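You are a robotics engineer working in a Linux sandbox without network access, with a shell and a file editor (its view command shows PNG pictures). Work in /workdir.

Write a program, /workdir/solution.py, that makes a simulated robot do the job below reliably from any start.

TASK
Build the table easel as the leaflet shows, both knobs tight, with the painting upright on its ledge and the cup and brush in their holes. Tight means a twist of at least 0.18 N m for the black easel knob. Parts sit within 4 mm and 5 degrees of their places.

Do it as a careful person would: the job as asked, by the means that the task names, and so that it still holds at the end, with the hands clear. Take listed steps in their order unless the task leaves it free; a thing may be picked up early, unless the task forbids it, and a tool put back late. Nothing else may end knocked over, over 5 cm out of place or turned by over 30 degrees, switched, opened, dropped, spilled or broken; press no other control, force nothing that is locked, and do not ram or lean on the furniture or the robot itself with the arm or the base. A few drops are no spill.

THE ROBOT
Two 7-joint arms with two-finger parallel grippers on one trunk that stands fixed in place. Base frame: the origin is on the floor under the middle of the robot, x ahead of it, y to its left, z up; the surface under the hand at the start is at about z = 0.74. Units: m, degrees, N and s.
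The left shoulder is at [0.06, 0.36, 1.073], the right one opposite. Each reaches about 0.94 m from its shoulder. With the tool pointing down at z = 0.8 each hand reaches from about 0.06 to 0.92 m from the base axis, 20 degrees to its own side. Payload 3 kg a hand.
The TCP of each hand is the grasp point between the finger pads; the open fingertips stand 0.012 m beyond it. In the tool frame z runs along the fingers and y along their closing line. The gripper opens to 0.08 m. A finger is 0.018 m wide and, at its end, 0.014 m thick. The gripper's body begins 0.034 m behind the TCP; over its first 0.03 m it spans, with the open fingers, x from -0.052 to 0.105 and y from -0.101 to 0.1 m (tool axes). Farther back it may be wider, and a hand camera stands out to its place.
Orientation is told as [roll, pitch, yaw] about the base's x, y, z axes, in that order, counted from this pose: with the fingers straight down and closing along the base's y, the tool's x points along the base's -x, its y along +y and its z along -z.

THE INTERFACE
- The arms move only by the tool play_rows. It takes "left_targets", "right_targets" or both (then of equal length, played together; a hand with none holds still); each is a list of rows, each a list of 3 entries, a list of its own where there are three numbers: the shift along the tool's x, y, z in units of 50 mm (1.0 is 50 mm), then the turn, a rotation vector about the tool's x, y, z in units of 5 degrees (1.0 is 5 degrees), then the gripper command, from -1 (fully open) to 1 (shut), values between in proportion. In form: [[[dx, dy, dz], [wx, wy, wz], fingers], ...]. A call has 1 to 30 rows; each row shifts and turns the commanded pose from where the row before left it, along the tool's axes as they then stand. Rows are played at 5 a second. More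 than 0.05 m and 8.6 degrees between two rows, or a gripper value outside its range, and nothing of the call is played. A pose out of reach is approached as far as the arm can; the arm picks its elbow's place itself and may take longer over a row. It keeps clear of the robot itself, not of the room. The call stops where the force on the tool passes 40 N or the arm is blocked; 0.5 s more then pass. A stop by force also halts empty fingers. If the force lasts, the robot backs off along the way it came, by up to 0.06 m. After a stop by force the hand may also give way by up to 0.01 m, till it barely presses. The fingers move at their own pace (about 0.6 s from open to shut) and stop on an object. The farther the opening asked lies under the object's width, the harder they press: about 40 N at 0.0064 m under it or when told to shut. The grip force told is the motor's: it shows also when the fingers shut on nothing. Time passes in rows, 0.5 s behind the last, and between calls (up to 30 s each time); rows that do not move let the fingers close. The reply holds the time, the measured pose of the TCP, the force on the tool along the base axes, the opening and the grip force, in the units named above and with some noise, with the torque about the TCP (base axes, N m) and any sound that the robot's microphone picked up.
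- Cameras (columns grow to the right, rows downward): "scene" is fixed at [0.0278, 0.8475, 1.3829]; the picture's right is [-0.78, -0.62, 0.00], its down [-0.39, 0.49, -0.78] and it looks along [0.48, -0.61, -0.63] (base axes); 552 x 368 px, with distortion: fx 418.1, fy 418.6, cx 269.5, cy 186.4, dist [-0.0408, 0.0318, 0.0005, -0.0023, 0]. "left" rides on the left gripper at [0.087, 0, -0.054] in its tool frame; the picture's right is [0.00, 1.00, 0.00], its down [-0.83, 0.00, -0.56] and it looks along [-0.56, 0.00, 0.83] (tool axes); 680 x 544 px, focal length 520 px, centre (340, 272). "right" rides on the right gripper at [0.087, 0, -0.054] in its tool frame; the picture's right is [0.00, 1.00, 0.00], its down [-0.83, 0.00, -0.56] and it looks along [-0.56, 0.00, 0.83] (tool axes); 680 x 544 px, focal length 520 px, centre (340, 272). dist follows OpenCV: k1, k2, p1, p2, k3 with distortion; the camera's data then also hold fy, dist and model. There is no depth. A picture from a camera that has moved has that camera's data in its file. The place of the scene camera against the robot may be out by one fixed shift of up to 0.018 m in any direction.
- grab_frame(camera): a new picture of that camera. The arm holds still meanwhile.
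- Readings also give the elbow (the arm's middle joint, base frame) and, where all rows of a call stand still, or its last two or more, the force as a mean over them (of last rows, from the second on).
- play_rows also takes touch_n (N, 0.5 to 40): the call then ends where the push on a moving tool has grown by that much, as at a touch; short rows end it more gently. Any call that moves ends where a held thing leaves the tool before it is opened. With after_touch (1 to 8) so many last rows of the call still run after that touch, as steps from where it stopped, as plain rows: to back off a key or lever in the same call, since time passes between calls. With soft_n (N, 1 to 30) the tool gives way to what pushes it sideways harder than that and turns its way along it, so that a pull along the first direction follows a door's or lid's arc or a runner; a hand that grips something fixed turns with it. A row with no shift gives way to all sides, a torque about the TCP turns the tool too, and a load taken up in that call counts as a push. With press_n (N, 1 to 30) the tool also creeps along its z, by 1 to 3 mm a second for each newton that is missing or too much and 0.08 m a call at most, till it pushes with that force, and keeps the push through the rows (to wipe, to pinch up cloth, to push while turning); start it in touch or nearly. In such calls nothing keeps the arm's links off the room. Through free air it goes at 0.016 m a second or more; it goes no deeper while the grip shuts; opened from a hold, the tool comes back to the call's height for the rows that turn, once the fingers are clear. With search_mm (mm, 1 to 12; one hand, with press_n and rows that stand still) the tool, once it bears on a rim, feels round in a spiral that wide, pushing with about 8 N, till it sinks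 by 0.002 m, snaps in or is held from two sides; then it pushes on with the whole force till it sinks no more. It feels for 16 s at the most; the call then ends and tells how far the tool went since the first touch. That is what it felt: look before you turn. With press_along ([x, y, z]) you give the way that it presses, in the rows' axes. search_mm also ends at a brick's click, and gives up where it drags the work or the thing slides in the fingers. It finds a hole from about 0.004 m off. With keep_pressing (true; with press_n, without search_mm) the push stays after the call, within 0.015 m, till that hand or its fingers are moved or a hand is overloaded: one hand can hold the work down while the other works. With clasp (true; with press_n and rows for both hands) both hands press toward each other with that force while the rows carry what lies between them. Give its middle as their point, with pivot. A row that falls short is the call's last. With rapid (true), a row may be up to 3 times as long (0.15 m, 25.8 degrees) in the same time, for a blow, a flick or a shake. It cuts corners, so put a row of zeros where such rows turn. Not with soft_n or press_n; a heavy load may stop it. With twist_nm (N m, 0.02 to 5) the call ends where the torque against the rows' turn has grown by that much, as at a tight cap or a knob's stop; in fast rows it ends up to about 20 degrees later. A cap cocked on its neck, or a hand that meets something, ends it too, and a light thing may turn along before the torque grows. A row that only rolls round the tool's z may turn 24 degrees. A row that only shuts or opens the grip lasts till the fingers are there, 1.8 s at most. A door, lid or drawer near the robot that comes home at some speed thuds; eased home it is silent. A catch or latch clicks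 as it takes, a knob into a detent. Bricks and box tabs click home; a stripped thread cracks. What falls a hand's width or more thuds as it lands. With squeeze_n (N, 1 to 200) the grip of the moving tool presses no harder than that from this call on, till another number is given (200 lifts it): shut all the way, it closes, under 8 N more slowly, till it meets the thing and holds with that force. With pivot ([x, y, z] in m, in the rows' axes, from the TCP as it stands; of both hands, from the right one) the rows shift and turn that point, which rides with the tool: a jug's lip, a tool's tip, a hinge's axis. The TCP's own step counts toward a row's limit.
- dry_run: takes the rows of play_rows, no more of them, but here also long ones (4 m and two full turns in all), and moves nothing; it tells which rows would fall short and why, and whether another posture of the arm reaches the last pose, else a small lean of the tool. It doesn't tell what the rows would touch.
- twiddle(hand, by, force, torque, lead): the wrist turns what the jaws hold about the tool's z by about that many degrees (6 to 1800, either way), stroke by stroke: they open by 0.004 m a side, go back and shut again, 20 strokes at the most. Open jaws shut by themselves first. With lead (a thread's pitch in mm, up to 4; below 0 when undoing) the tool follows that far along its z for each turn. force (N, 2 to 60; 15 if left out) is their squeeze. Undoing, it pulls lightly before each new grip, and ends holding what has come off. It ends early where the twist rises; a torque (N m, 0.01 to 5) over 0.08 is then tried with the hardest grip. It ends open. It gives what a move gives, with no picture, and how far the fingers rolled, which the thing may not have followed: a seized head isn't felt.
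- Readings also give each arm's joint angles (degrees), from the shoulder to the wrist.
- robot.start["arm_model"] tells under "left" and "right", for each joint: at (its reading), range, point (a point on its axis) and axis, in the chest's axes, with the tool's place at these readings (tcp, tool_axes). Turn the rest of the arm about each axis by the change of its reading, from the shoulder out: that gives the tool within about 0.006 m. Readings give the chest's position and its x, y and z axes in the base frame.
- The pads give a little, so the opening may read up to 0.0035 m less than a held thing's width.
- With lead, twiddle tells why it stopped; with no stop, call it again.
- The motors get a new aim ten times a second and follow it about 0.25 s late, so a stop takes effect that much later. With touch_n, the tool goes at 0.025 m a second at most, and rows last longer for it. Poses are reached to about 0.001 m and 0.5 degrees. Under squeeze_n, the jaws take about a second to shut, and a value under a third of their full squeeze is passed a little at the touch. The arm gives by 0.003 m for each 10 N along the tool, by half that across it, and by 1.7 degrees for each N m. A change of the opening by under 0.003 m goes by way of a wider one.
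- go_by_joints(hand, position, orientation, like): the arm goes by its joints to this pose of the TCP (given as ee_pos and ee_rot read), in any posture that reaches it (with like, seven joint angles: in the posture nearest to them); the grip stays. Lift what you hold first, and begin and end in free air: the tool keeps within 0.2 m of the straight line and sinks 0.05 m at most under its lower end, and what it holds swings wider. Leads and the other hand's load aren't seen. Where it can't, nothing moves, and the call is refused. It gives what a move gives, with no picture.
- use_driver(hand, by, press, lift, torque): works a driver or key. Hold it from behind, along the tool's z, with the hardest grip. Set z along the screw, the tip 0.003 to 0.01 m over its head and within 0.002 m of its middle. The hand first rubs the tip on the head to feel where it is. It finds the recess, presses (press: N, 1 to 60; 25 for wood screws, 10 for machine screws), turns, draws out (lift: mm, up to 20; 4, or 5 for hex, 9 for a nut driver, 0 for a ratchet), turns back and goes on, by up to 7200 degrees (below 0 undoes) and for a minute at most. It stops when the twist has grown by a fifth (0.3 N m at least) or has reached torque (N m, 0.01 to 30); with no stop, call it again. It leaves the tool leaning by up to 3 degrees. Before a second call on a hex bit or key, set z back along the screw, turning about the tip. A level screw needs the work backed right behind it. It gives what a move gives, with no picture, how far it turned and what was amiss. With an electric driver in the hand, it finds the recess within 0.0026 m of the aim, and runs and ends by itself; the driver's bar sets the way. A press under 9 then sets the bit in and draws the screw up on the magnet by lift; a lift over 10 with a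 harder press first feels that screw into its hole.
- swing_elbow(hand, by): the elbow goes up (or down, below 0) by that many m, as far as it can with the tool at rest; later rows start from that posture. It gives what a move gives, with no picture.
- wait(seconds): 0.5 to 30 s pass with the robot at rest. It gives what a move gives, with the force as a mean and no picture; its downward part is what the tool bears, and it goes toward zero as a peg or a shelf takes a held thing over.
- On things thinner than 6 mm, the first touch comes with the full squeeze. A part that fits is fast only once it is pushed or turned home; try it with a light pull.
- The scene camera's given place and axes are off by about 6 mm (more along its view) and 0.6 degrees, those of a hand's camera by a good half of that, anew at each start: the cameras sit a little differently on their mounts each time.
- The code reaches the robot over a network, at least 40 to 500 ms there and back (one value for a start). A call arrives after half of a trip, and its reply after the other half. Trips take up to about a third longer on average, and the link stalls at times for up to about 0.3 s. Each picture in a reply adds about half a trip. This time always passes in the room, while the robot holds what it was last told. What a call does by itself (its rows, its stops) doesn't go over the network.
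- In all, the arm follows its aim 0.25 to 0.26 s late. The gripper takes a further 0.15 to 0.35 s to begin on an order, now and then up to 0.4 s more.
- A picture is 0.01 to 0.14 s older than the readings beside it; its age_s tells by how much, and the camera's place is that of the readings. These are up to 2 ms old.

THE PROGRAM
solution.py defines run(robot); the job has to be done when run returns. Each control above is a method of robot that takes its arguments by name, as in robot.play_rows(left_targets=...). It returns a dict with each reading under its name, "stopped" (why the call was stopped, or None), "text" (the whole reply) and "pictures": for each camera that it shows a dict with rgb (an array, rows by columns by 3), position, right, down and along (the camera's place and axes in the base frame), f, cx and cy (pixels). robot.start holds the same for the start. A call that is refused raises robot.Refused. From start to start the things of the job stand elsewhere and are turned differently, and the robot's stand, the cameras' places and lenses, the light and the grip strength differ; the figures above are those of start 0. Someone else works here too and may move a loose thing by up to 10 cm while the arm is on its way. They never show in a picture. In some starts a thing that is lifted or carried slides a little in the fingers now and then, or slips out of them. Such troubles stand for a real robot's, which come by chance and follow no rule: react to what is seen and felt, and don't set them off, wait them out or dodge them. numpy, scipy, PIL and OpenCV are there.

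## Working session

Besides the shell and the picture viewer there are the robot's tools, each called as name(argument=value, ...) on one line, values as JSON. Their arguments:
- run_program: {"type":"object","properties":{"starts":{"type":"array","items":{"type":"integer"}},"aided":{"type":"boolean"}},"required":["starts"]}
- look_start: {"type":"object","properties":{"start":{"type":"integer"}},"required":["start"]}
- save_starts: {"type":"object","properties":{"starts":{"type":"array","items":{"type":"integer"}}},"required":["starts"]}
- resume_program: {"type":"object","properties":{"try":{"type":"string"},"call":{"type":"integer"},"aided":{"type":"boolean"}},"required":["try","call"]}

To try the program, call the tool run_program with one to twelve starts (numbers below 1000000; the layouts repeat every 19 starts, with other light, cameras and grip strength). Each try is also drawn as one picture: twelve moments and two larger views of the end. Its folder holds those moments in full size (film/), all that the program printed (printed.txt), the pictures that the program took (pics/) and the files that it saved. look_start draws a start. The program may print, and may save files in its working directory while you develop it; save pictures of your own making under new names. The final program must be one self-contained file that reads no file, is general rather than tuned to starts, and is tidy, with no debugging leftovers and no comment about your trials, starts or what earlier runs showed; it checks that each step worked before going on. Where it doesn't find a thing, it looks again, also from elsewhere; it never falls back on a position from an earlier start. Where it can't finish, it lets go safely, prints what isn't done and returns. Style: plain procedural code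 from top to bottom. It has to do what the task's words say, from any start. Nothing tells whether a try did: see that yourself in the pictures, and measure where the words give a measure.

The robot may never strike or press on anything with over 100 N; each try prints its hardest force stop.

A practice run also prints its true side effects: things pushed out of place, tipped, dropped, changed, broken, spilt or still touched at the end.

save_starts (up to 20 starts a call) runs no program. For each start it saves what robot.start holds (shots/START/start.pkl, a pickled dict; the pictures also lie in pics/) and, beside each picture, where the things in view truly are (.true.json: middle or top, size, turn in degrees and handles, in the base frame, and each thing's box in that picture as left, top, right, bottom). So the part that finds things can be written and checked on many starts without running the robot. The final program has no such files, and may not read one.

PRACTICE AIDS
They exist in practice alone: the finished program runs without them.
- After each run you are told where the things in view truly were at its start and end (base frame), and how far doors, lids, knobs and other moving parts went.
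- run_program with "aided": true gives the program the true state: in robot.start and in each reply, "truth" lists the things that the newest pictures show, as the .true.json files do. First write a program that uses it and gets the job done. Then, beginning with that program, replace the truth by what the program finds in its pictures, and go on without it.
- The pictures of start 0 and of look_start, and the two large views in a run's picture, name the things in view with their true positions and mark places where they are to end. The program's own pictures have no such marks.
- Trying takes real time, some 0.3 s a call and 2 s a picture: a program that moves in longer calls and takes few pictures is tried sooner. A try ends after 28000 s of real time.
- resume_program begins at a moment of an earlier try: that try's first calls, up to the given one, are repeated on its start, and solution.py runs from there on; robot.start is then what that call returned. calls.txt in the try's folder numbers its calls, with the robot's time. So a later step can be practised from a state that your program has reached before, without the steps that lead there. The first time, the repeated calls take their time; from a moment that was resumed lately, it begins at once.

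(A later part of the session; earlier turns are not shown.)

```bash
cd /workdir; cat src/70_see.py
```

```text
# ---------------------------------------------------------------- measuring close up

SURVEY = {"left": [(0.42, 0.20), (0.70, 0.22), (0.68, 0.55), (0.42, 0.58)], "right": [(0.42, -0.05), (0.70, -0.05), (0.70, -0.36), (0.42, -0.38)]}
FIXTURES = ["base", "small_tray", "long_tray", "leaflet"]
FOUND = {kind: 0.3 if kind == "leaflet" else 0.4 for kind in RESTS}


def easel_names():
    return [name for name in state["poses"] if name == "base" or name in PLACES]


def parts_named(names):
    return [(kind_of(name), state["poses"][name]) for name in names]


def shown(parts, views, others):
    """How many edge points of some parts the views show."""
    return sum(len(visible_edges(view, parts, others)[0]) for view in views)


def information(view, parts, others, pivot):
    """How sharply a view would tell the six small moves of some parts about a pivot."""
    points, tangents = visible_edges(view, parts, others)
    _, _, gain, weight = edge_courses(view, points, tangents)
    rates = twist_rates(points, gain, pivot)
    return rates.T @ (rates * weight[:, None]) * min(1.0, 100 / max(weight.sum(), 1)) ** 0.5 / 4


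def viewpoints(hand, target, ranges, tilts):
    """Clear tool poses from which a hand's camera looks at a point, as (cost, pose), one for each place of the camera."""
    places = list(itertools.product(ranges, range(0, 360, 24), tilts))
    poses = np.array([eye_pose(hand, target, *place, roll) for place in places for roll in (0, 50, -50, 110, -110, 180)])
    fixed, skin = bodies_of(parts_now()), np.vstack([PALM_SKIN[::4], finger_points(opening(hand))[::5]])
    room = np.min([distances(fixed, carried(poses, skin), 0.04).min(1) - 0.01, arm_room(hand, poses, fixed, spine_now(other(hand)), 0.03),
                   distances(arm_bodies(other(hand)), carried(poses, skin), 0.08, False).min(1) - 0.05], axis=0)
    cost = np.where(room > 0.012, tilt_cost(poses) + 30 * (0.03 - room), np.inf).reshape(len(places), -1)
    return [(row.min(), poses[6 * k + row.argmin()]) for k, row in enumerate(cost) if np.isfinite(row.min())]


def watchful_look(hand):
    """Takes a picture, and makes sure that the easel, if it is in view, has not been moved."""
    view, easel, rest = look(hand), parts_named(easel_names()), parts_now(easel_names())
    if shown(easel, [view], rest) > 150:
        quality = fit(easel, [view], state["poses"]["base"], spread_of(3, 0.7), rest)[1]
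        print("    watch %.2f" % quality, view["id"]) if quality < 0.5 else 0  #DBG
        expect("base", quality > 0.42)
    return view


def survey_point(hand, spots, told_by, known, rates, enough, most):
    """Takes pictures from the most telling of the spots, until the doubt about what rates measure is small enough."""
    mate = arm_bodies(other(hand))
    spots = [(cost, spot, told_by(blank_view(hand, spot, opening(hand), mate))) for cost, spot in spots]
    doubt = lambda told: np.sqrt(np.einsum("ij,jk,ik->i", rates, np.linalg.inv(told), rates).max())
    views, fewest = [], max(0, len(spots) - 12)
    while len(spots) > fewest and len(views) < most and (not views or doubt(known) > enough):
        effort = [1 + 0.12 * cost + 0.4 * gap(spot, tool(hand))[0] + gap(spot, tool(hand))[1] / 800 for cost, spot, _ in spots]
        volume = [np.linalg.det(known + told) ** -0.1 * doubt(known + told) ** 0.5 for _, _, told in spots]
        _, spot, told = spots.pop(np.argmin(np.multiply(effort, volume)))
        if go(hand, spot):
            views.append(watchful_look(hand))
            known = known + told
            print("    view", views[-1]["id"], len(spots), "doubt %.2f" % (doubt(known) / MM))  #DBG
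    return views


def corner_rates(corners, pivot, way):
    """How points move across a way with the six small moves about a pivot; along the way counts for less."""
    return np.vstack([twist_rates(corners, np.tile(axis * (1 - 0.6 * abs(axis @ way)), (len(corners), 1)), pivot) for axis in align(Z, -way).T])


def look_at(hand, name):
    """Takes close pictures of a lying part and refines its pose."""
    kind, pose = kind_of(name), state["poses"][name]
    pivot, others, spread = pivot_of(kind, pose), parts_now([name]), spread_of([3, 3, 2], 3)
    size = np.ptp(SHAPES[kind]["corners"], axis=0).max()
    spots = viewpoints(hand, pivot[:3, 3], (0.2 + 0.4 * size, 0.38), (20, 40))
    views = survey_point(hand, spots, lambda view: information(view, [(kind, pose)], others, pivot), np.diag(spread ** -2),
                         corner_rates(apply(pose, SHAPES[kind]["corners"]), pivot, -Z), 0.0, 2)
    if not views:
        return
    state["poses"][name], quality = refined(kind, pose, views, spread, others, True)
    print("    look_at", name, "%.2f" % quality, p6(inverse(pivot) @ state["poses"][name] @ inverse(pose) @ pivot))  #DBG
    note_fit(views)  #DBG
    expect(name, quality > 0.55)


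def expect(name, seen):
    if not seen:
        state["missing"].add(name)
        raise RuntimeError(f"the {kind_of(name)} is not where it was")


def overview():
    """Pictures of the whole table from above."""
    views = []
    for hand, side in zip(HANDS, (1, -1)):
        park(other(hand))
        for x, y in SURVEY[hand]:
            if go(hand, eye_pose(hand, np.array([x, y, state["table"]]), 0.58, yaw_of((x - 0.06, y - side * 0.36)) - side * 160, 0)):
                views.append(look(hand))
    return views


def views_round(point):
    """Pictures of a spot on the table from three sides."""
    hand = "left" if point[1] > 0.1 else "right"
    hand = other(hand) if hand in state["held"] else hand
    park(other(hand))
    spots, views = viewpoints(hand, np.array([*point[:2], state["table"]]), (0.45,), (22,)), []
    while spots and len(views) < 3:
        eyes = [(spot @ state["bracket"][hand])[:3, 3] for _, spot in spots]
        apart = [min([0.25] + [np.linalg.norm(eye - view["given"][:3, 3]) for view in views]) for eye in eyes]
        _, spot = spots.pop(np.argmax(np.array(apart) - [0.03 * cost for cost, _ in spots]))
        if go(hand, spot):
            views.append(look(hand))
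    return views


def find(name):
    """Looks for a thing that has fallen or been moved: round its last place, then all over the table."""
    kind, last, found = kind_of(name), state["poses"][name], [(None, 0.0)]
    for wide in (False, True):
        views = overview() if wide else views_round(apply(last, SHAPES[kind]["middle"]))
        found += [(search if name in FIXTURES else search_fallen)(name, views)] if views else []
        pose, value = max(found, key=lambda result: result[1])
        print("    find", name, "%.2f" % found[-1][1], None if found[-1][0] is None else p6(found[-1][0]), tz(kind), [view["id"] for view in views])  #DBG
        if value > FOUND[kind] + (0.1 if wide else 0.4) * (name not in FIXTURES):
            for part in easel_names() if name == "base" else [name]:
                state["poses"][part] = pose @ inverse(last) @ state["poses"][part]
            state["missing"].remove(name)
            state["tried"].setdefault(name, []).append(apply(pose, SHAPES[kind]["middle"]))
            note_fit(views)  #DBG
            return
    if name in FIXTURES and name != "leaflet":
        raise RuntimeError(f"the {kind} is not to be found")


def lead_points(goal):
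    """The corners of a part that go in first, in its own frame."""
    corners = SHAPES[kind_of(goal)]["corners"]
    ahead = corners @ PLACES[goal]["pose"][:3, :3].T @ PLACES[goal]["way"]
    return corners[ahead > ahead.max() - 3 * MM]


def easel_views(hand, name, goal, pose, enough):
    """The pictures that best show a part against the easel."""
    part, easel, rest = [(kind_of(name), pose)], parts_named(set(easel_names()) - {name}), parts_now(easel_names() + [name])
    lead, way = apply(pose, lead_points(goal)), state["poses"]["base"][:3, :3] @ PLACES[goal]["way"]
    pivot = frame(lead.mean(0))

    def told_by(view):
        of_part = information(view, part, easel + rest, pivot)
        of_easel = information(view, easel, part + rest, pivot) + np.diag(spread_of(1.5, 0.4) ** -2)
        return of_part - of_part @ np.linalg.solve(of_part + of_easel, of_part)

    spots = viewpoints(hand, pivot[:3, 3], (0.24, 0.32, 0.43), (30, 48, 62, 74))
    return survey_point(hand, spots, told_by, np.diag(spread_of(3, 2) ** -2), corner_rates(lead, pivot, way), enough, 3)


def anchor(views, point, name=None):
    """Follows the easel if it has been shifted, then sets each view's camera right by it, round a point of interest."""
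    names = [known for known in easel_names() if known != name]
    rest, middle = parts_now(names), frame(apply(state["poses"]["base"], SHAPES["base"]["middle"]))
    views = [view for view in views if shown(parts_named(names), [view], rest) > 60]
    if not views:
        return
    move, quality = fit(parts_named(names), views, middle, spread_of([3, 3, 0.01], [0.01, 0.01, 1.5]), rest, play=True)
    print("    easel %.2f" % quality) if quality < 0.55 else 0  #DBG
    expect("base", quality > 0.4)
    state["poses"].update({known: move @ state["poses"][known] for known in names})
    for view in views:
        slip, share = fit(parts_named(names), [view], frame(point), spread_of(1.5, 0.4), rest)
        view["given"] = inverse(slip) @ view["given"]
        print("    anchor", view["id"], "%.2f %.2f" % (quality, share), p6(inverse(middle) @ move @ middle)[[0, 1, 5]], p6(inverse(frame(point)) @ slip @ frame(point)))  #DBG


def look_over_easel():
    middle = apply(state["poses"]["base"], SHAPES["base"]["middle"])
    anchor(views_round(middle), middle)


def refit(name, views, spread):
    """Refines the pose of a part of the easel; tells how well it matched."""
    pose = state["poses"][name]
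    move, quality = fit([(kind_of(name), pose)], views, pose, spread, parts_now([name]), play=True)
    state["poses"][name] = move @ pose
    print("    refit", name, "%.2f" % quality, p6(inverse(state["poses"]["base"] @ PLACES[name]["pose"]) @ move @ pose))  #DBG
    return quality


def fit_load(hand, views):
    """Refines how the part sits in a hand; only if it does not match near there may it have slid or tipped far."""
    name, pose = state["held"][hand][0], load_pose(hand)
    kind, others, best = kind_of(name), parts_now([name]), -1.0
    firm = {"painting": 0.2, "upright": 1, "ledge": 1, "rail": 1, "brush": 1}.get(kind, 0.4)
    observed = shown([(kind, pose)], [view for view in views if view["hand"] != hand], others) > 40
    slides = [(0, 0, 1.5 if observed else 0.5)] + list(itertools.product((0, 7, -7, 14, -14, 22, -22), (0, 8 * MM), [4]))
    for tip, sink, doubt in slides:
        slide = shifted(tool(hand) @ frame(rotation=turn(Y, tip)), -sink * Z) @ inverse(tool(hand))
        spread = spread_of([doubt, min(doubt, 1.3), doubt], [min(doubt, firm), doubt, min(doubt, firm)])
        move, quality = fit([(kind, slide @ pose)], views, tool(hand), spread, others, play=True)
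        if quality > best + 0.1:
            best, state["held"][hand] = quality, (name, inverse(tool(hand)) @ move @ slide @ pose)
        print("    slide", tip, sink, "%.2f" % quality) if best <= 0.75 or doubt > 2 else 0  #DBG
        if best > 0.75 or shown([(kind, pose)], views, others) < 60:
            break
    print("    load", name, "%.2f" % best, p6(inverse(tool(hand)) @ load_pose(hand) @ inverse(pose) @ tool(hand)), *[shown([(kind, pose)], [view], others) for view in views])  #DBG


def measure_load(hand, goal):
    """Measures with both hands' cameras how the part sits in a hand and how its guides stand."""
    name, pose = state["held"][hand][0], load_pose(hand)
    true_load(hand, goal)  #DBG
    views = easel_views(other(hand), name, goal, pose, 0.3 * MM) + [look(hand)]
    anchor(views, apply(pose, lead_points(goal)).mean(0), name)
    for guide in PLACES[goal]["on"]:
        refit(guide, views, spread_of([0.4, 0.4, 0.01], [0.6, 0.6, 1.5]))
    fit_load(hand, views)
    true_load(hand, goal)  #DBG
    note_fit(views)  #DBG


def measure_knob(hand, goal):
    """Finds the stud from two sides, and the knob above it, with the camera of the hand that holds the knob.
    The knob is midway between the fingers, which sets the camera right."""
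    name, guide, side = state["held"][hand][0], PLACES[goal]["on"][0], 1 if hand == "left" else -1
    views = [look(hand)]
    travel(hand, min(spun(hand, 80), spun(hand, -80), key=lambda pose: abs(side * (wrist_roll(hand, pose)[1] - EASY_POSTURE[6]) - 50)))
    views.append(look(hand))
    fits = [fit([("knob", load_pose(hand))], views[1:], tool(hand), spread, parts_now([name]))
            for spread in (spread_of([1.5, 1, 1], 0.3), spread_of([5, 1, 4], [0.3, 8, 0.3]))]
    held = inverse(tool(hand)) @ fits[int(fits[1][1] > fits[0][1] + 0.1)][0] @ load_pose(hand)
    print("    load", name, "%.2f %.2f" % (fits[0][1], fits[1][1]), p6(held @ inverse(state["held"][hand][1])))  #DBG
    aside = Y * apply(held, SHAPES["knob"]["middle"])[1]
    state["held"][hand] = name, shifted(held, -aside)
    for view in views:
        view["given"] = shifted(view["given"], -view["tool"][:3, :3] @ aside)
    pose = state["poses"][guide]
    move, quality = fit([("stud", pose)], views, pose, spread_of([0.01, 0.01, 1], [0.7, 0.7, 0.01]), parts_now([guide]))
    if quality < 0.3:
        anchor(views, load_pose(hand)[:3, 3], name)
        raise RuntimeError("the stud is not where it was")
    state["poses"][guide] = move @ pose
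    print("    stud", "%.2f" % quality, p6(inverse(state["poses"]["base"] @ PLACES[guide]["pose"]) @ move @ pose))  #DBG
    true_load(hand, goal)  #DBG
    note_fit(views)  #DBG
```

```bash
cd /workdir; cat src/60_plan.py
```

```text
# ---------------------------------------------------------------- choosing how to hold a part

def grips(points, width, tilts, closing=Y, approach=-Z, cost=0.0, sink=0):
    """Ways to hold a part: tool poses in its frame, tilted about the closing line, with the camera on either side.
    Sink is how much deeper (mm) the fingers should go where there is room."""
    found = []
    for point, tilt, side in itertools.product(points, tilts, (1, -1)):
        along = turn(closing, tilt) @ approach
        axes = np.column_stack([np.cross(side * closing, along), side * closing, along])
        found.append({"tool": frame_mm(*point, axes), "width": width * MM, "cost": cost, "sink": sink * MM})
    return found


def both_ways(*tilts):
    return sorted({sign * tilt for tilt in tilts for sign in (1, -1)})


def low_grips(point, width, tilts, closing, approach):
    """Ways to hold a part that has fallen over, with the fingers' lowest corners at a point."""
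    heights = 12 * np.cos(np.radians(tilts)) + 9 * np.abs(np.sin(np.radians(tilts)))
    return [grip for tilt, height in zip(tilts, heights) for grip in grips([point - height * approach], width, [tilt], closing, approach, 1.0, 3)]


GRIPS = {
    "upright": [grip for closing, width in ((Y, 24), (X, 20)) for sign in (1, -1) for z, tilts in ((178, (35, 42, 50, 60)), (105, (90,)))
                for out in (0, 4, 8) for grip in grips([z * Z + sign * out * np.cross(closing, Z)], width, sign * np.array(tilts), closing, cost=out / 16)]
    + grips([(0, 0, 190)], 24, [0]) + grips([(0, 0, 190)], 20, [0], X),
    "brace": grips([(0, 14, 24), (0, 20, 19), (0, 26, 17)], 10, both_ways(0, 10, 20, 27, 34, 41, 48, 55, 62), X)
    + grips([(0, 33, 17)], 10, [-24, -29, -34], X, cost=0.2) + grips([(0, 40, 16.5)], 10, [-17, -21, -25], X, cost=0.6)
    + grips([(0, 46, 16)], 10, [-11, -15], X, cost=1.5)
    + [grip for sign in (1, -1) for grip in low_grips((-3.8 * sign, 22.5, 5), 45, -sign * np.array([0, 22, 30, 38, 45]), Y, -sign * X)
       + low_grips((-3.8 * sign, 10, 9.5), 47, [-20, 0, 20], Z, -sign * X)],
    "peg": [grip for tilt, x, z in ((0, 8.7, -12), (10, 9.6, -14.2), (20, 10, -16.6), (28, 9.9, -18.7), (36, 9.5, -20.8), (45, 8.9, -23.1))
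            for grip in grips([(x, 0, z)], 14, [tilt], approach=-X, cost=tilt / 60)] + low_grips((-5.8, 0, -6), 14, [-30, -45], Y, -X),
    "ledge": grips([(0, -43, 26.5)], 6, [0], cost=1.0) + grips([(x, -12.5, 18) for x in both_ways(0, 6, 12, 18)], 67, both_ways(0, 15, 25, 32)),
    "slat": grips([(x, 0, z) for x in both_ways(0, 5, 10, 15) for z in (33, 39)], 6, both_ways(0, 12, 20, 26, 32))
    + [grip for sign in (1, -1) for grip in grips([(sign * x, 0, 36) for x in (50, 57, 64, 71)], 6, sign * np.array([13, 20, 28, 36]), cost=1.0)]
    + [grip for x in both_ways(15, 40, 65) for grip in low_grips((x, -1.8, 19.5), 39, -np.sign(x) * np.array([0, 20, 30, 42]), Z, -Y)]
    + [grip for sign in (1, -1) for x, tilt in ((68, 18), (72, 16), (75, 13.5), (77, 12)) for grip in grips([(sign * x, 0, 38)], 6, [sign * tilt], cost=1.3)],
    "rail": grips([(x, 0, 15) for x in both_ways(0, 20)], 28, both_ways(0, 15)) + grips([(0, 0, 18)], 28, [0], cost=1.0)
    + [grip for sign in (1, -1) for grip in grips([(sign * x, 0, 15.5) for x in (15, 40, 62)], 28, sign * np.array([15, 30, 45]), cost=0.6)]
    + [grip for x in both_ways(30) for grip in low_grips((x, -2, 6), 12, -np.sign(x) * np.array([0, 30, 45]), Z, -Y)],
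    "knob": grips([(0, 0, 15)], 27, [0]) + grips([(0, 0, 18)], 27, [0], cost=0.7) + grips([(0, 0, 17)], 27, both_ways(15, 25, 35, 42, 50, 57), cost=1.0)
    + low_grips((-11.3, 0, 17), 27, [-30, -38, -45], Y, -X) + low_grips((-11.3, 0, -2.2), 27, [38, 45, 60], Y, -X)
    + low_grips((-11.3, 0, 8.7), 27, [0], Y, -X) + low_grips((0, 0, 12), 27, [0], Y, Z),
    "painting": grips([(0, 0, 152), (0, 0, 153.5)], 4, [0]) + grips([(0, 0, 154)], 4, both_ways(15), cost=0.3) + grips([(0, 0, 155)], 4, both_ways(28), cost=0.6),
    "brush": grips([(0, 0, 124)], 8, both_ways(0, 12)) + grips([(0, 0, 100)], 8, both_ways(45, 55), cost=0.5)
    + low_grips((-3, 0, 85), 8, [0, -25, -35, -45], Y, -X) + low_grips((-3, 0, 30), 8, [0, 25], Y, -X) + low_grips((-3, 0, 125), 8, [0, -25], Y, -X),
    "cup": grips([(0, 0, z) for z in (27, 32)], 40, both_ways(0, 10, 20, 30, 40))
    + low_grips((-10, 0, 29), 40, [-35, -45], Y, -X) + low_grips((-10, 0, 5), 40, [35, 45], Y, -X),
}
# Shut fingers with the edge of their tips on a peg's head.
PEG_PUSHES = [grip for tilt in (16, 22, 30, 38, 46, 55) for grip in grips([(-2, 0, -22) - turn(Y, tilt) @ (-12, 0, 9)], 0, [tilt], approach=-X)]
# Shut fingers with their tips on a point.
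PRESSES = low_grips(np.zeros(3), 0, [0, 25, 45], Y, -Z)
RELAY_COST = 2.5
TOP_HEAVY = ("brush", "painting")
# How far above the table a part that is being turned over may be let go, where the leaning hand can get no lower.
DROPS = {"brace": 0.024, "knob": 0.024, "cup": 0.012, "peg": 0.024}
SPINS = {"slat": 2, "rail": 2, "peg": 48, "knob": 24, "brush": 24, "cup": 24}


def usable_grips(kind):
    """The grips at which the part itself leaves the palm free."""
    skin = SHAPES[kind]["skin"]
    return [grip for grip in GRIPS[kind] if min(depth_in(piece, apply(inverse(grip["tool"]), skin)).min() for piece in PALM) > 3 * MM]


def tilt_cost(poses):
    tilt = np.degrees(np.arccos(np.clip(-poses[..., 2, 2], -1, 1)))
    return np.where(tilt < 80, (tilt / 50) ** 2, np.inf)


def lowest_of(pieces, poses):
    return poses[..., 2, 3] + (poses[..., 2, :3] @ np.vstack([piece["corners"] for piece in pieces]).T).min(-1)


def room_cost(room):
    return np.where(room > 0.5 * MM, 3 * (1 - np.minimum(room, 0.012) / 0.012) ** 2, np.inf)


def spins_of(kind, pose):
    """The poses that are the same for a symmetric part."""
    count = SPINS.get(kind, 1)
    return np.array([pose @ frame(rotation=turn(Z, 360 * k / count)) for k in range(count)])


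def stations(kind, pose, choices, bodies, out, gapes, length=0.04, drop=0.0, skew=None):
    """For each hand and grip, the cheapest way to hold a part that is at a pose and to leave along out.
    With a skew (degrees) the fingers close level and that much askew, and turn the part as they shut.

    Gives rows of (cost, tool pose, opening, height above the pose at which the hand has to stop).
    """
    spins = spins_of(kind, pose)
    levels = np.r_[np.arange(0, drop + MM, 0.006), np.arange(drop + 0.02, length + 0.021, 0.03)]
    stops = np.count_nonzero(levels < drop + MM)
    best = {hand: [(np.inf, None, 0, 0)] * len(choices) for hand in HANDS}
    owners, tools, costs = [], [], []
    for index, grip in enumerate(choices):
        poses = spins @ grip["tool"]
        poses = poses[np.isfinite(tilt_cost(poses)) & (lowest_of(PALM, poses) + drop > state["table"])]
        if skew is not None:
            poses = poses[np.abs(poses[:, 2, 1]) < 0.3]
            for one in poses:
                one[:3, :3] = turn(Z, skew) @ align(one[:3, 1], unit(one[:3, 1] * (1, 1, 0))) @ one[:3, :3]
        if len(poses):
            path = np.repeat(poses[:, None], len(levels), 1)
            path[..., :3, 3] += levels[:, None] * out
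            flat = path.reshape(-1, 4, 4)
            widths = [min(grip["width"] + gape, 0.08) for gape in gapes]
            palm = room_cost(palm_room(flat, bodies))
            cost = np.array([palm + room_cost(4 * finger_room(flat, width, bodies, 0.003)) + 0.4 * k for k, width in enumerate(widths)])
            cost = np.maximum.accumulate(cost.reshape(len(widths), len(poses), -1)[..., ::-1], axis=2)[..., ::-1][..., :stops]
            cost = cost + tilt_cost(poses)[:, None] + 60 * levels[:stops] + (levels[:stops] > 0)
            for k in np.nonzero(np.isfinite(cost.min((0, 2))))[0]:
                gape, stop = np.unravel_index(cost[:, k].argmin(), cost[:, k].shape)
                owners.append((index, poses[k], widths[gape], levels[stop]))
                tools.append([path[k, stop], *[shifted(path[k, -1], rise * Z) for rise in (0, 0.09)]])
                costs.append(cost[gape, k, stop])
    for hand in HANDS if owners else ():
        total = costs + room_cost(arm_room(hand, np.vstack(tools), bodies, spine_parked(other(hand))).reshape(-1, 3).min(1))
        for cost, (index, *how) in zip(total, owners):
            if cost < best[hand][index][0]:
                best[hand][index] = (cost, *how)
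    return best


def attitudes_of(kind):
    """The attitudes in which a part stays when it is set down."""
    return [RESTS[kind][0]["rotation"]] * (kind not in TOP_HEAVY) + FALLEN[kind]


def levelled(pose):
    """A part's attitude with its most nearly vertical axis set straight."""
    axis = pose[:3, np.abs(pose[2, :3]).argmax()]
    return align(axis * np.sign(axis[2]), Z) @ pose[:3, :3]


def set_level(name, pose):
    middle = SHAPES[kind_of(name)]["middle"]
    return frame(apply(pose, middle), levelled(pose)) @ frame(-middle)


def ground_heights(name, aside):
    """A map of the heights on which a part could rest; endless where it may not. Aside means well away from the base."""
    heights = np.where(state["top"] > 0, state["table"], np.inf)
    base = state["poses"]["base"]
    for kind, pose in parts_now([name]):
        for piece in SHAPES[kind]["solids"]:
            corners = apply(pose, piece["corners"])
            covered = outline_mask(to_cells(corners), heights.shape) > 0
            heights[covered] = np.maximum(heights[covered], corners[:, 2].max() if kind == "base" or "tray" in kind else np.inf)
    for x, y, radius in HOLES:
        heights[outline_mask(to_cells(apply(base, np.column_stack([circle(radius, 12) + (x, y), np.zeros(12)]) * MM)), heights.shape) > 0] -= 0.01
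    if aside:
        heights[outline_mask(to_cells(apply(base, box(-215, 215, -185, 185, 0, 1)["corners"])), heights.shape) > 0] = np.inf
    return heights


def resting_spots(name, attitude, aside=False):
    """Poses in which a part can be set down for a new grip: on the base, on a tray or on the table."""
    model = SHAPES[kind_of(name)]
    foot = frame(-attitude @ model["middle"] * (1, 1, 0) - (model["corners"] @ attitude[2]).min() * Z, attitude)
    axes = pivot_of(kind_of(name), foot)[:3, :3]
    skin = apply(foot, model["skin"]) @ axes
    sole = skin[skin[:, 2] < 0.5 * MM]
    half = np.maximum(np.abs(sole[:, :2]).max(0), 3 * MM)
    span = [np.linspace(-reach, reach, int(reach / 0.002) + 2) for reach in np.abs(skin[:, :2]).max(0) + 0.008]
    patch = np.array(list(itertools.product(*span, [0])))
    quarters = [(patch[:, :2] * signs > 0.4 * half).all(1) & (np.abs(patch[:, :2]) <= half + 2 * MM).all(1)
                for signs in itertools.product((-1, 1), repeat=2)]
    grid = np.array([(x, y, 0) for x in np.arange(0.32, 0.78, 0.02) for y in np.arange(-0.35, 0.65, 0.02)])
    heights, bodies = ground_heights(name, aside), bodies_of(parts_now([name]))
    yaws = [0] if SPINS.get(kind_of(name), 1) > 2 and abs(attitude[2, 2]) > 0.9 else range(0, 360, 30)
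    levels = []
    for yaw in yaws:
        cells = np.round(to_cells(grid[:, None] + patch @ (turn(Z, yaw) @ axes).T)).astype(int)
        under = heights[cells[..., 1], cells[..., 0]]
        touching = under >= under.max(1, keepdims=True) - 0.5 * MM
        steady = np.all([touching[:, quarter].any(1) for quarter in quarters], axis=0) if half[0] > 0.09 else touching.all(1)
        levels.append(np.where(steady, under.max(1), np.inf))
    levels = np.array(levels).T
    merit = distances(bodies, grid + (state["table"] + 0.13) * Z, 0.12) + 0.04 * np.isfinite(levels).mean(1)
    merit -= 0.2 * np.linalg.norm(grid[:, :2] - (0.45, state["poses"]["base"][1, 3] - 0.05), axis=1)
    columns, rows = np.round(to_cells(grid)).astype(int).T
    merit += np.minimum(CELL * cv2.distanceTransform(state["top"], cv2.DIST_L2, 3)[rows, columns], 0.11)
    chosen, spots = [], []
    for index in np.argsort(-merit):
        if len(spots) < 60 and np.isfinite(levels[index]).any() and all(np.linalg.norm(grid[index] - grid[k]) > 0.07 for k in chosen):
            chosen.append(index)
            spots += [frame(grid[index] + level * Z, turn(Z, yaw)) @ foot for yaw, level in zip(yaws, levels[index]) if np.isfinite(level)]
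    return spots


def end_stations(goal, choices, base=None, parts=None):
    """The stations at a part's place, as things stand or with the base at another pose among other parts."""
    if base is None:
        base, parts = state["poses"]["base"], parts_now([name for name, _ in state["held"].values()])
    place = PLACES[goal]
    return stations(kind_of(goal), base @ place["pose"], choices, bodies_of(parts), -base[:3, :3] @ place["way"], [0.012, 0.007],
                    place["entry"] + 0.02 * (kind_of(goal) == "ledge"), place["drop"])


def grip_now(hand):
    return {"tool": inverse(state["held"][hand][1]), "width": state["bite"][hand] + 0.5 * MM, "cost": 0.0}


def costs_of(found):
    return np.array([[row[0] for row in found[hand]] for hand in HANDS])


def ease_in(kind, choices, attitude):
    """What each grip costs on a part that rests in an attitude on an open table: to set it down so, and to take it up."""
    poses = spins_of(kind, frame(rotation=attitude))[:, None] @ np.array([grip["tool"] for grip in choices])
    palm, tips = [lowest_of(body, poses) - lowest_of(SHAPES[kind]["solids"], frame(rotation=attitude)) for body in (PALM, FINGER[:1])]
    costs = tilt_cost(poses) + 3 * (palm < 6 * MM)
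    return [np.where((palm + drop > 6 * MM) & (tips + drop > 0), costs, np.inf).min(0) for drop in (DROPS.get(kind, 0), 0)]


def costs_to_go(kind, choices, end_costs):
    """For each hand and grip, what it costs from there to the part's place, with as many new grips as it takes."""
    for down, up in [ease_in(kind, choices, attitude) for attitude in attitudes_of(kind)] * 3:
        end_costs = np.minimum(end_costs, down + 3 * RELAY_COST + (up + end_costs).min())
    return end_costs


def hope_of(ease, start_costs, end_costs):
    """The least that a way with one more grip could cost."""
    return RELAY_COST + (start_costs + ease[0]).min() + (end_costs + ease[1]).min()


def relays(name, attitude, choices, starts, end_costs, breadth, aside=False):
    """Ways to set a part down in an attitude, for a new grip, as options of plan."""
    kind, bodies = kind_of(name), bodies_of(parts_now([name]))
    start_costs, ease = costs_of(starts) + [grip["cost"] for grip in choices], ease_in(kind, choices, attitude)
    old, new = [sorted({k for costs in both + row for k in np.argsort(costs)[:breadth] if np.isfinite(costs[k])})
                for both, row in zip((start_costs, end_costs), ease)]
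    drop, options = DROPS.get(kind, 0) * (not np.isfinite(start_costs + ease[1]).any()), []
    for spot in resting_spots(name, attitude, aside) if old and new else []:
        down = stations(kind, spot, [choices[k] for k in old], bodies, Z, [0.024], drop=drop)
        total = start_costs[:, old] + costs_of(down)
        if np.isfinite(total).any():
            onward = costs_of(stations(kind, spot, [choices[k] for k in new], bodies, Z, [0.024])) + end_costs[:, new]
            side, k = np.unravel_index(total.argmin(), total.shape)
            hand = HANDS[side]
            options.append((RELAY_COST + total.min() + onward.min(), name, hand, choices[old[k]], starts[hand][old[k]], down[hand][k], spot))
            if min(option[0] for option in options) < hope_of(ease, start_costs, end_costs) + len(options) / 25 + 0.5:
                break
    return options


def start_stations(name, choices, parts=None):
    return stations(kind_of(name), state["poses"][name], choices, bodies_of(parts or parts_now([name])), Z, [0.024, 0.012])


def cramped_stations(name, choices):
    """Stations for a part that no usual grip reaches: with the fingers less open, closing level, or askew."""
    kind, pose, bodies = kind_of(name), state["poses"][name], bodies_of(parts_now([name]))
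    pose = shifted(pose, Z * np.clip(-distances(bodies, apply(pose, SHAPES[kind]["skin"]), 0.01).min(), 0, 2 * MM))
    for skew, gapes in ((0, [0.024, 0.014, 0.007]), (None, [0.007]), (20, [0.024, 0.014]), (-20, [0.024, 0.014])):
        found = stations(kind, pose, choices, bodies, Z, gapes, skew=skew)
        if np.isfinite(costs_of(found)).any():
            break
    return found


def plan_aside(names):
    """Like plan, for a part that is only to be laid out of the way."""
    name, choices = names[0], usable_grips(kind_of(names[0]))
    options = relays(name, levelled(state["poses"][name]), choices, start_stations(name, choices), np.zeros((2, len(choices))), 8, aside=True)
    return min(options + [(np.inf, name, HANDS[0], None, None, None, None)], key=lambda option: option[0])


def plan(names, goal):
    """Chooses which of the parts to take, with which hand and grip, and whether to set it down on the way.
    A slat that lies flat is taken by its edges and has no station at its place, since it goes to the other hand first.

    Gives the cost, the part, the hand, the grip, the stations at both ends, and the spot to set it down or None.
    """
    kind, choices = kind_of(goal), usable_grips(kind_of(goal))
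    ends = end_stations(goal, choices)
    end_costs = costs_of(ends) + [grip["cost"] if kind != "knob" or grip["tool"][2, 2] < -0.99 else np.inf for grip in choices]
    if kind == "slat":
        end_costs = np.minimum(end_costs, [7 - 40 * abs(grip["tool"][0, 3]) if grip["sink"] else np.inf for grip in choices])
    starts = {name: start_stations(name, choices) for name in names}
    DBG["ends"], DBG["starts"], DBG["choices"] = ends, starts, choices  #DBG
    options = []
    for name in names:
        total = costs_of(starts[name]) + end_costs
        side, k = np.unravel_index(total.argmin(), total.shape)
        options.append((total.min(), name, HANDS[side], choices[k], starts[name][HANDS[side]][k], ends[HANDS[side]][k], None))
    if not any(np.isfinite(costs_of(found)).any() for found in starts.values()):
        starts = {name: cramped_stations(name, choices) for name in names}
    name = min(names, key=lambda name: costs_of(starts[name]).min())
    lying, to_go = levelled(state["poses"][name]), costs_to_go(kind, choices, end_costs)
    hope = lambda attitude: hope_of(ease_in(kind, choices, attitude), costs_of(starts[name]), to_go)
    steady = any((spins_of(kind, frame(rotation=attitude))[:, 2, :3] @ lying[2]).max() > 0.99 for attitude in attitudes_of(kind))
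    rounds = [(lying, 5, 0)] if steady and hope(lying) < 12 else []
    for attitude, breadth, fair in rounds + [(attitude, 16, 9) for attitude in sorted(attitudes_of(kind), key=hope)]:
        if min(option[0] for option in options) > max(fair, hope(attitude) + 3 * (fair > 0)):
            options += relays(name, attitude, choices, starts[name], to_go, breadth)
    return min(options, key=lambda option: option[0])


def drawn_back(poses, by):
    return poses @ frame(-by * Z)


def meetings(hand, goal):
    """Ways to pass a slat that a hand holds by its edges: that hand's pose, the other hand's grip,
    and the turn that makes the edge which it takes the top."""
    taker, name, choices = other(hand), state["held"][hand][0], [grip for grip in usable_grips("slat") if not grip["sink"]]
    costs = np.minimum(costs_of(end_stations(goal, choices))[HANDS.index(taker)], 6) + [grip["cost"] for grip in choices]
    offers = list(itertools.product((np.eye(4), frame_mm(0, 0, 39, turn(X, 180))), choices))
    takes = np.array([state["held"][hand][1] @ side @ grip["tool"] for side, grip in offers])
    skin, bodies = np.vstack([PALM_SKIN, finger_points(0.03)]), bodies_of(parts_now([name]))
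    room = np.min([distances(hand_bodies(drawn_back(tool(hand), leaving), 0.055), carried(drawn_back(tool(hand) @ takes, coming), skin), 0.04, False).min(1)
                   for leaving, coming in ((0, 0), (0, 0.04), (0.04, 0))], axis=0)
    costs = np.tile(costs, 2) - 60 * room + 100 * (room < 0.018) + 100 * (np.linalg.norm(takes[:, :3, 3], axis=1) < 0.075)
    spots = list(itertools.product((0.42, 0.5, 0.58), (-0.15, 0, 0.15), state["table"] + np.array([0.16, 0.26, 0.36])))
    for k in [k for k in np.argsort(costs)[:6] if costs[k] < 50]:
        attitude = align(unit(Z + takes[k, :3, 2]), -Z)
        poses = np.array([frame(spot, turn(Z, spin) @ attitude) for spot in spots for spin in range(0, 360, 15)])
        poses = poses[poses[:, 1, 2] * (1 if hand == "left" else -1) < -0.3]
        room = np.min([np.minimum(palm_room(drawn_back(tools, by), bodies), arm_room(arm, drawn_back(tools, by), bodies, spine_parked(other(arm))))
                       for arm, tools in ((hand, poses), (taker, poses @ takes[k])) for by in (0, 0.17)], axis=0)
        best = np.argmax(room - 0.01 * poses[:, 2, 3])
        if room[best] > 3 * MM:
            yield poses[best], *offers[k][::-1]


def free_run(name, bodies, way, most, clear, inset):
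    """How far a part can slide along a way, keeping clear of bodies and of the table's edge."""
    model, pose = SHAPES[kind_of(name)], state["poses"][name]
    skin, inland = apply(pose, model["skin"]), CELL * cv2.distanceTransform(state["top"], cv2.DIST_L2, 3)
    near = np.minimum(distances(bodies, skin, 0.01, False) - MM, clear)
    for length in np.arange(0, most, 0.005):
        columns, rows = np.round(to_cells(apply(pose, 0.8 * model["corners"] + 0.2 * model["middle"]) + length * way)).astype(int).T
        inset = min(inset, inland[rows, columns].min()) if length == 0 else inset
        if (distances(bodies, skin + (length + 0.005) * way, 0.01, False) < near).any() or inland[rows, columns].min() < inset:
            return length
    return most


def drags(name):
    """Ways to draw a part into the open under shut fingertips: the cost, the hand, its pose on the part, and the shift.
    Left out are what must not topple and the open cup, in which the fingers would stick."""
    kind, pose, bodies = kind_of(name), state["poses"][name], bodies_of(parts_now([name]))
    skin, pivot, choices = apply(pose, SHAPES[kind]["skin"]), pivot_of(kind, pose), usable_grips(kind)
    if np.ptp(skin[:, 2]) > 0.037 and kind in ("slat", "painting") or kind == "cup" and pose[2, 2] > 0.7:
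        return
    length = np.ptp(skin @ pivot[:3, 0])
    spots = [apply(pivot, share * length * X) for share in (0, 0.35, -0.35)[:3 if length > 0.1 else 1]]
    tops = [(*spot[:2], skin[np.linalg.norm((skin - spot)[:, :2], axis=1) < 0.012, 2].max(initial=spot[2])) for spot in spots]
    tools = np.array([frame(top, turn(Z, spin)) @ grip["tool"] for top in tops for spin in range(0, 360, 30) for grip in PRESSES])
    effort = lambda poses: room_cost(np.minimum(4 * finger_room(poses, 0, bodies, 0.003), palm_room(poses, bodies)))
    own = tilt_cost(tools) + 40 * np.linalg.norm(tools[:, :2, 3] - pivot[:2, 3], axis=1) + effort(tools) + effort(frame(0.03 * Z) @ tools)
    tools, own = tools[np.argsort(own)[:30]], np.sort(own)[:30]
    for way in [turn(Z, heading) @ pivot[:3, 0] for heading in range(0, 360, 30)] if np.isfinite(own[0]) else []:
        run = free_run(name, bodies, way, 0.18, 2 * MM, 0.05)
        for shift in [reach * way for reach in {min(run, 0.05), min(run, 0.1), min(run, 0.14), run} if reach > 0.018]:
            later = costs_of(stations(kind, shifted(pose, shift), choices, bodies, Z, [0.024, 0.014], skew=0)).min()
            merit = min(later, 12) - 40 * distances(bodies, (pivot[:3, 3] + shift + 0.06 * Z)[None], 0.1, False)[0] + 10 * np.linalg.norm(shift)
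            costs = own + np.max([effort(frame(share * shift) @ tools) for share in np.linspace(0, 1, 8)], axis=0)
            for hand in HANDS:
                path = np.vstack([frame(by) @ tools for by in (0 * Z, shift, 0.09 * Z)])
                total = costs + room_cost(arm_room(hand, path, bodies, spine_parked(other(hand))).reshape(3, -1).min(0))
                if np.isfinite(total.min()):
                    yield merit + total.min(), hand, tools[total.argmin()], shift


def small_things():
    return [name for name in state["poses"] if kind_of(name) in ("knob", "cup") and name not in state["missing"]]


def built_before(kind, base):
    """The easel on a base, as it stands when the first part of a kind is due."""
    due = itertools.takewhile(lambda goal: kind_of(goal) != kind, PLACES)
    return [("base", base)] + [(kind_of(goal), base @ PLACES[goal]["pose"]) for goal in due]


def crowded(name):
    """Whether the growing easel would make a part much harder to reach than it is now."""
    kind = kind_of(name)
    choices, easel = usable_grips(kind), built_before(kind, state["poses"]["base"])
    left = [part for part in parts_now([name]) if part[0] not in dict(easel)]
    later = costs_of(start_stations(name, choices, parts=left + easel)).min()
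    return later > 2.4 and later > costs_of(start_stations(name, choices)).min() + 1


def awkwardness(base):
    """How awkward the steps close to the table, the braces and the pegs, would be with the base at a pose."""
    parts, total = parts_now(easel_names() + small_things()) + built_before("brace", base), 0.0
    for goal in list(PLACES)[2:6]:
        choices = usable_grips(kind_of(goal))
        cost = (costs_of(end_stations(goal, choices, base, parts)) + [grip["cost"] for grip in choices]).min()
        total += np.clip(cost - 2.5, 0, 10)
        print("%.1f" % cost, end=" ") if DBG.get("verbose") else 0  #DBG
    return total


def pushes():
    """Straight pushes through the base's middle with both fingers on one edge.

    Gives the hand, its pose at the edge, the shift, and the small things that have to make way.
    """
    base, bodies = state["poses"]["base"], bodies_of(parts_now(easel_names() + small_things()))
    riders = bodies_of(parts_named(set(easel_names()) - {"base"}))
    skin = apply(base, SHAPES["base"]["skin"])
    for (side, half), skew in itertools.product(zip((0, 90, 180, 270), (0.118, 0.088) * 2), (0, 10, -10, 19, -19)):
        way = base[:3, :3] @ turn(Z, side + skew) @ X
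        length = free_run("base", bodies, way, 0.085, 7 * MM, 4.5 * CELL)
        edge = base[:3, 3] - way * (half + 0.009) / np.cos(np.radians(skew)) + 0.026 * Z
        for reach in sorted({min(length, 0.03), min(length, 0.045), min(length, 0.065), length}) if length > 0.014 else ():
            options = []
            for hand, spin in itertools.product(HANDS, (0, 180)):
                start = posed(edge, yaw_of(base[:3, 0]) + side + spin)
                poses = np.array([shifted(start, way * along + Z * rise) for along in (-0.008, reach / 2, reach) for rise in (0, 0.06)])
                room = np.min([finger_room(poses, 0.08, bodies) + 4 * MM, palm_room(poses, bodies + riders),
                               arm_room(hand, poses, bodies + riders, spine_parked(other(hand)))])
                options.append((room, hand, start))
            room, hand, start = max(options, key=lambda option: option[0])
            swept = np.vstack([points + share * reach * way for points in (skin, apply(shifted(start, -0.008 * way), finger_points(0.08))) for share in (0, 0.5, 1)])
            if room > 6 * MM:
                yield hand, start, reach * way, [name for name in small_things() if distances(bodies_of(parts_named([name])), swept, 0.01, False).min() < 5 * MM]


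def best_push():
    """The push that makes the most room round the base for the least effort, or None if none is needed."""
    base, tall = state["poses"]["base"], bodies_of(parts_now(easel_names()))
    behind = apply(base, np.array([(x, 130, 130) for x in (-150, 150)]) * MM)
    effort = lambda push: 20 * max(0, np.linalg.norm(push[2]) - 0.045) + 0.7 * len(push[3])
    least, best = awkwardness(base) - 1.2, None
    options = pushes() if least > 0 else []
    for push in sorted(options, key=lambda push: effort(push) - 30 * distances(tall, behind + push[2], 0.1).sum())[:25]:
        cost = effort(push) + (awkwardness(shifted(base, push[2])) if effort(push) < least else 0)
        if cost < least:
            least, best = cost - 0.3, push
    return best
```

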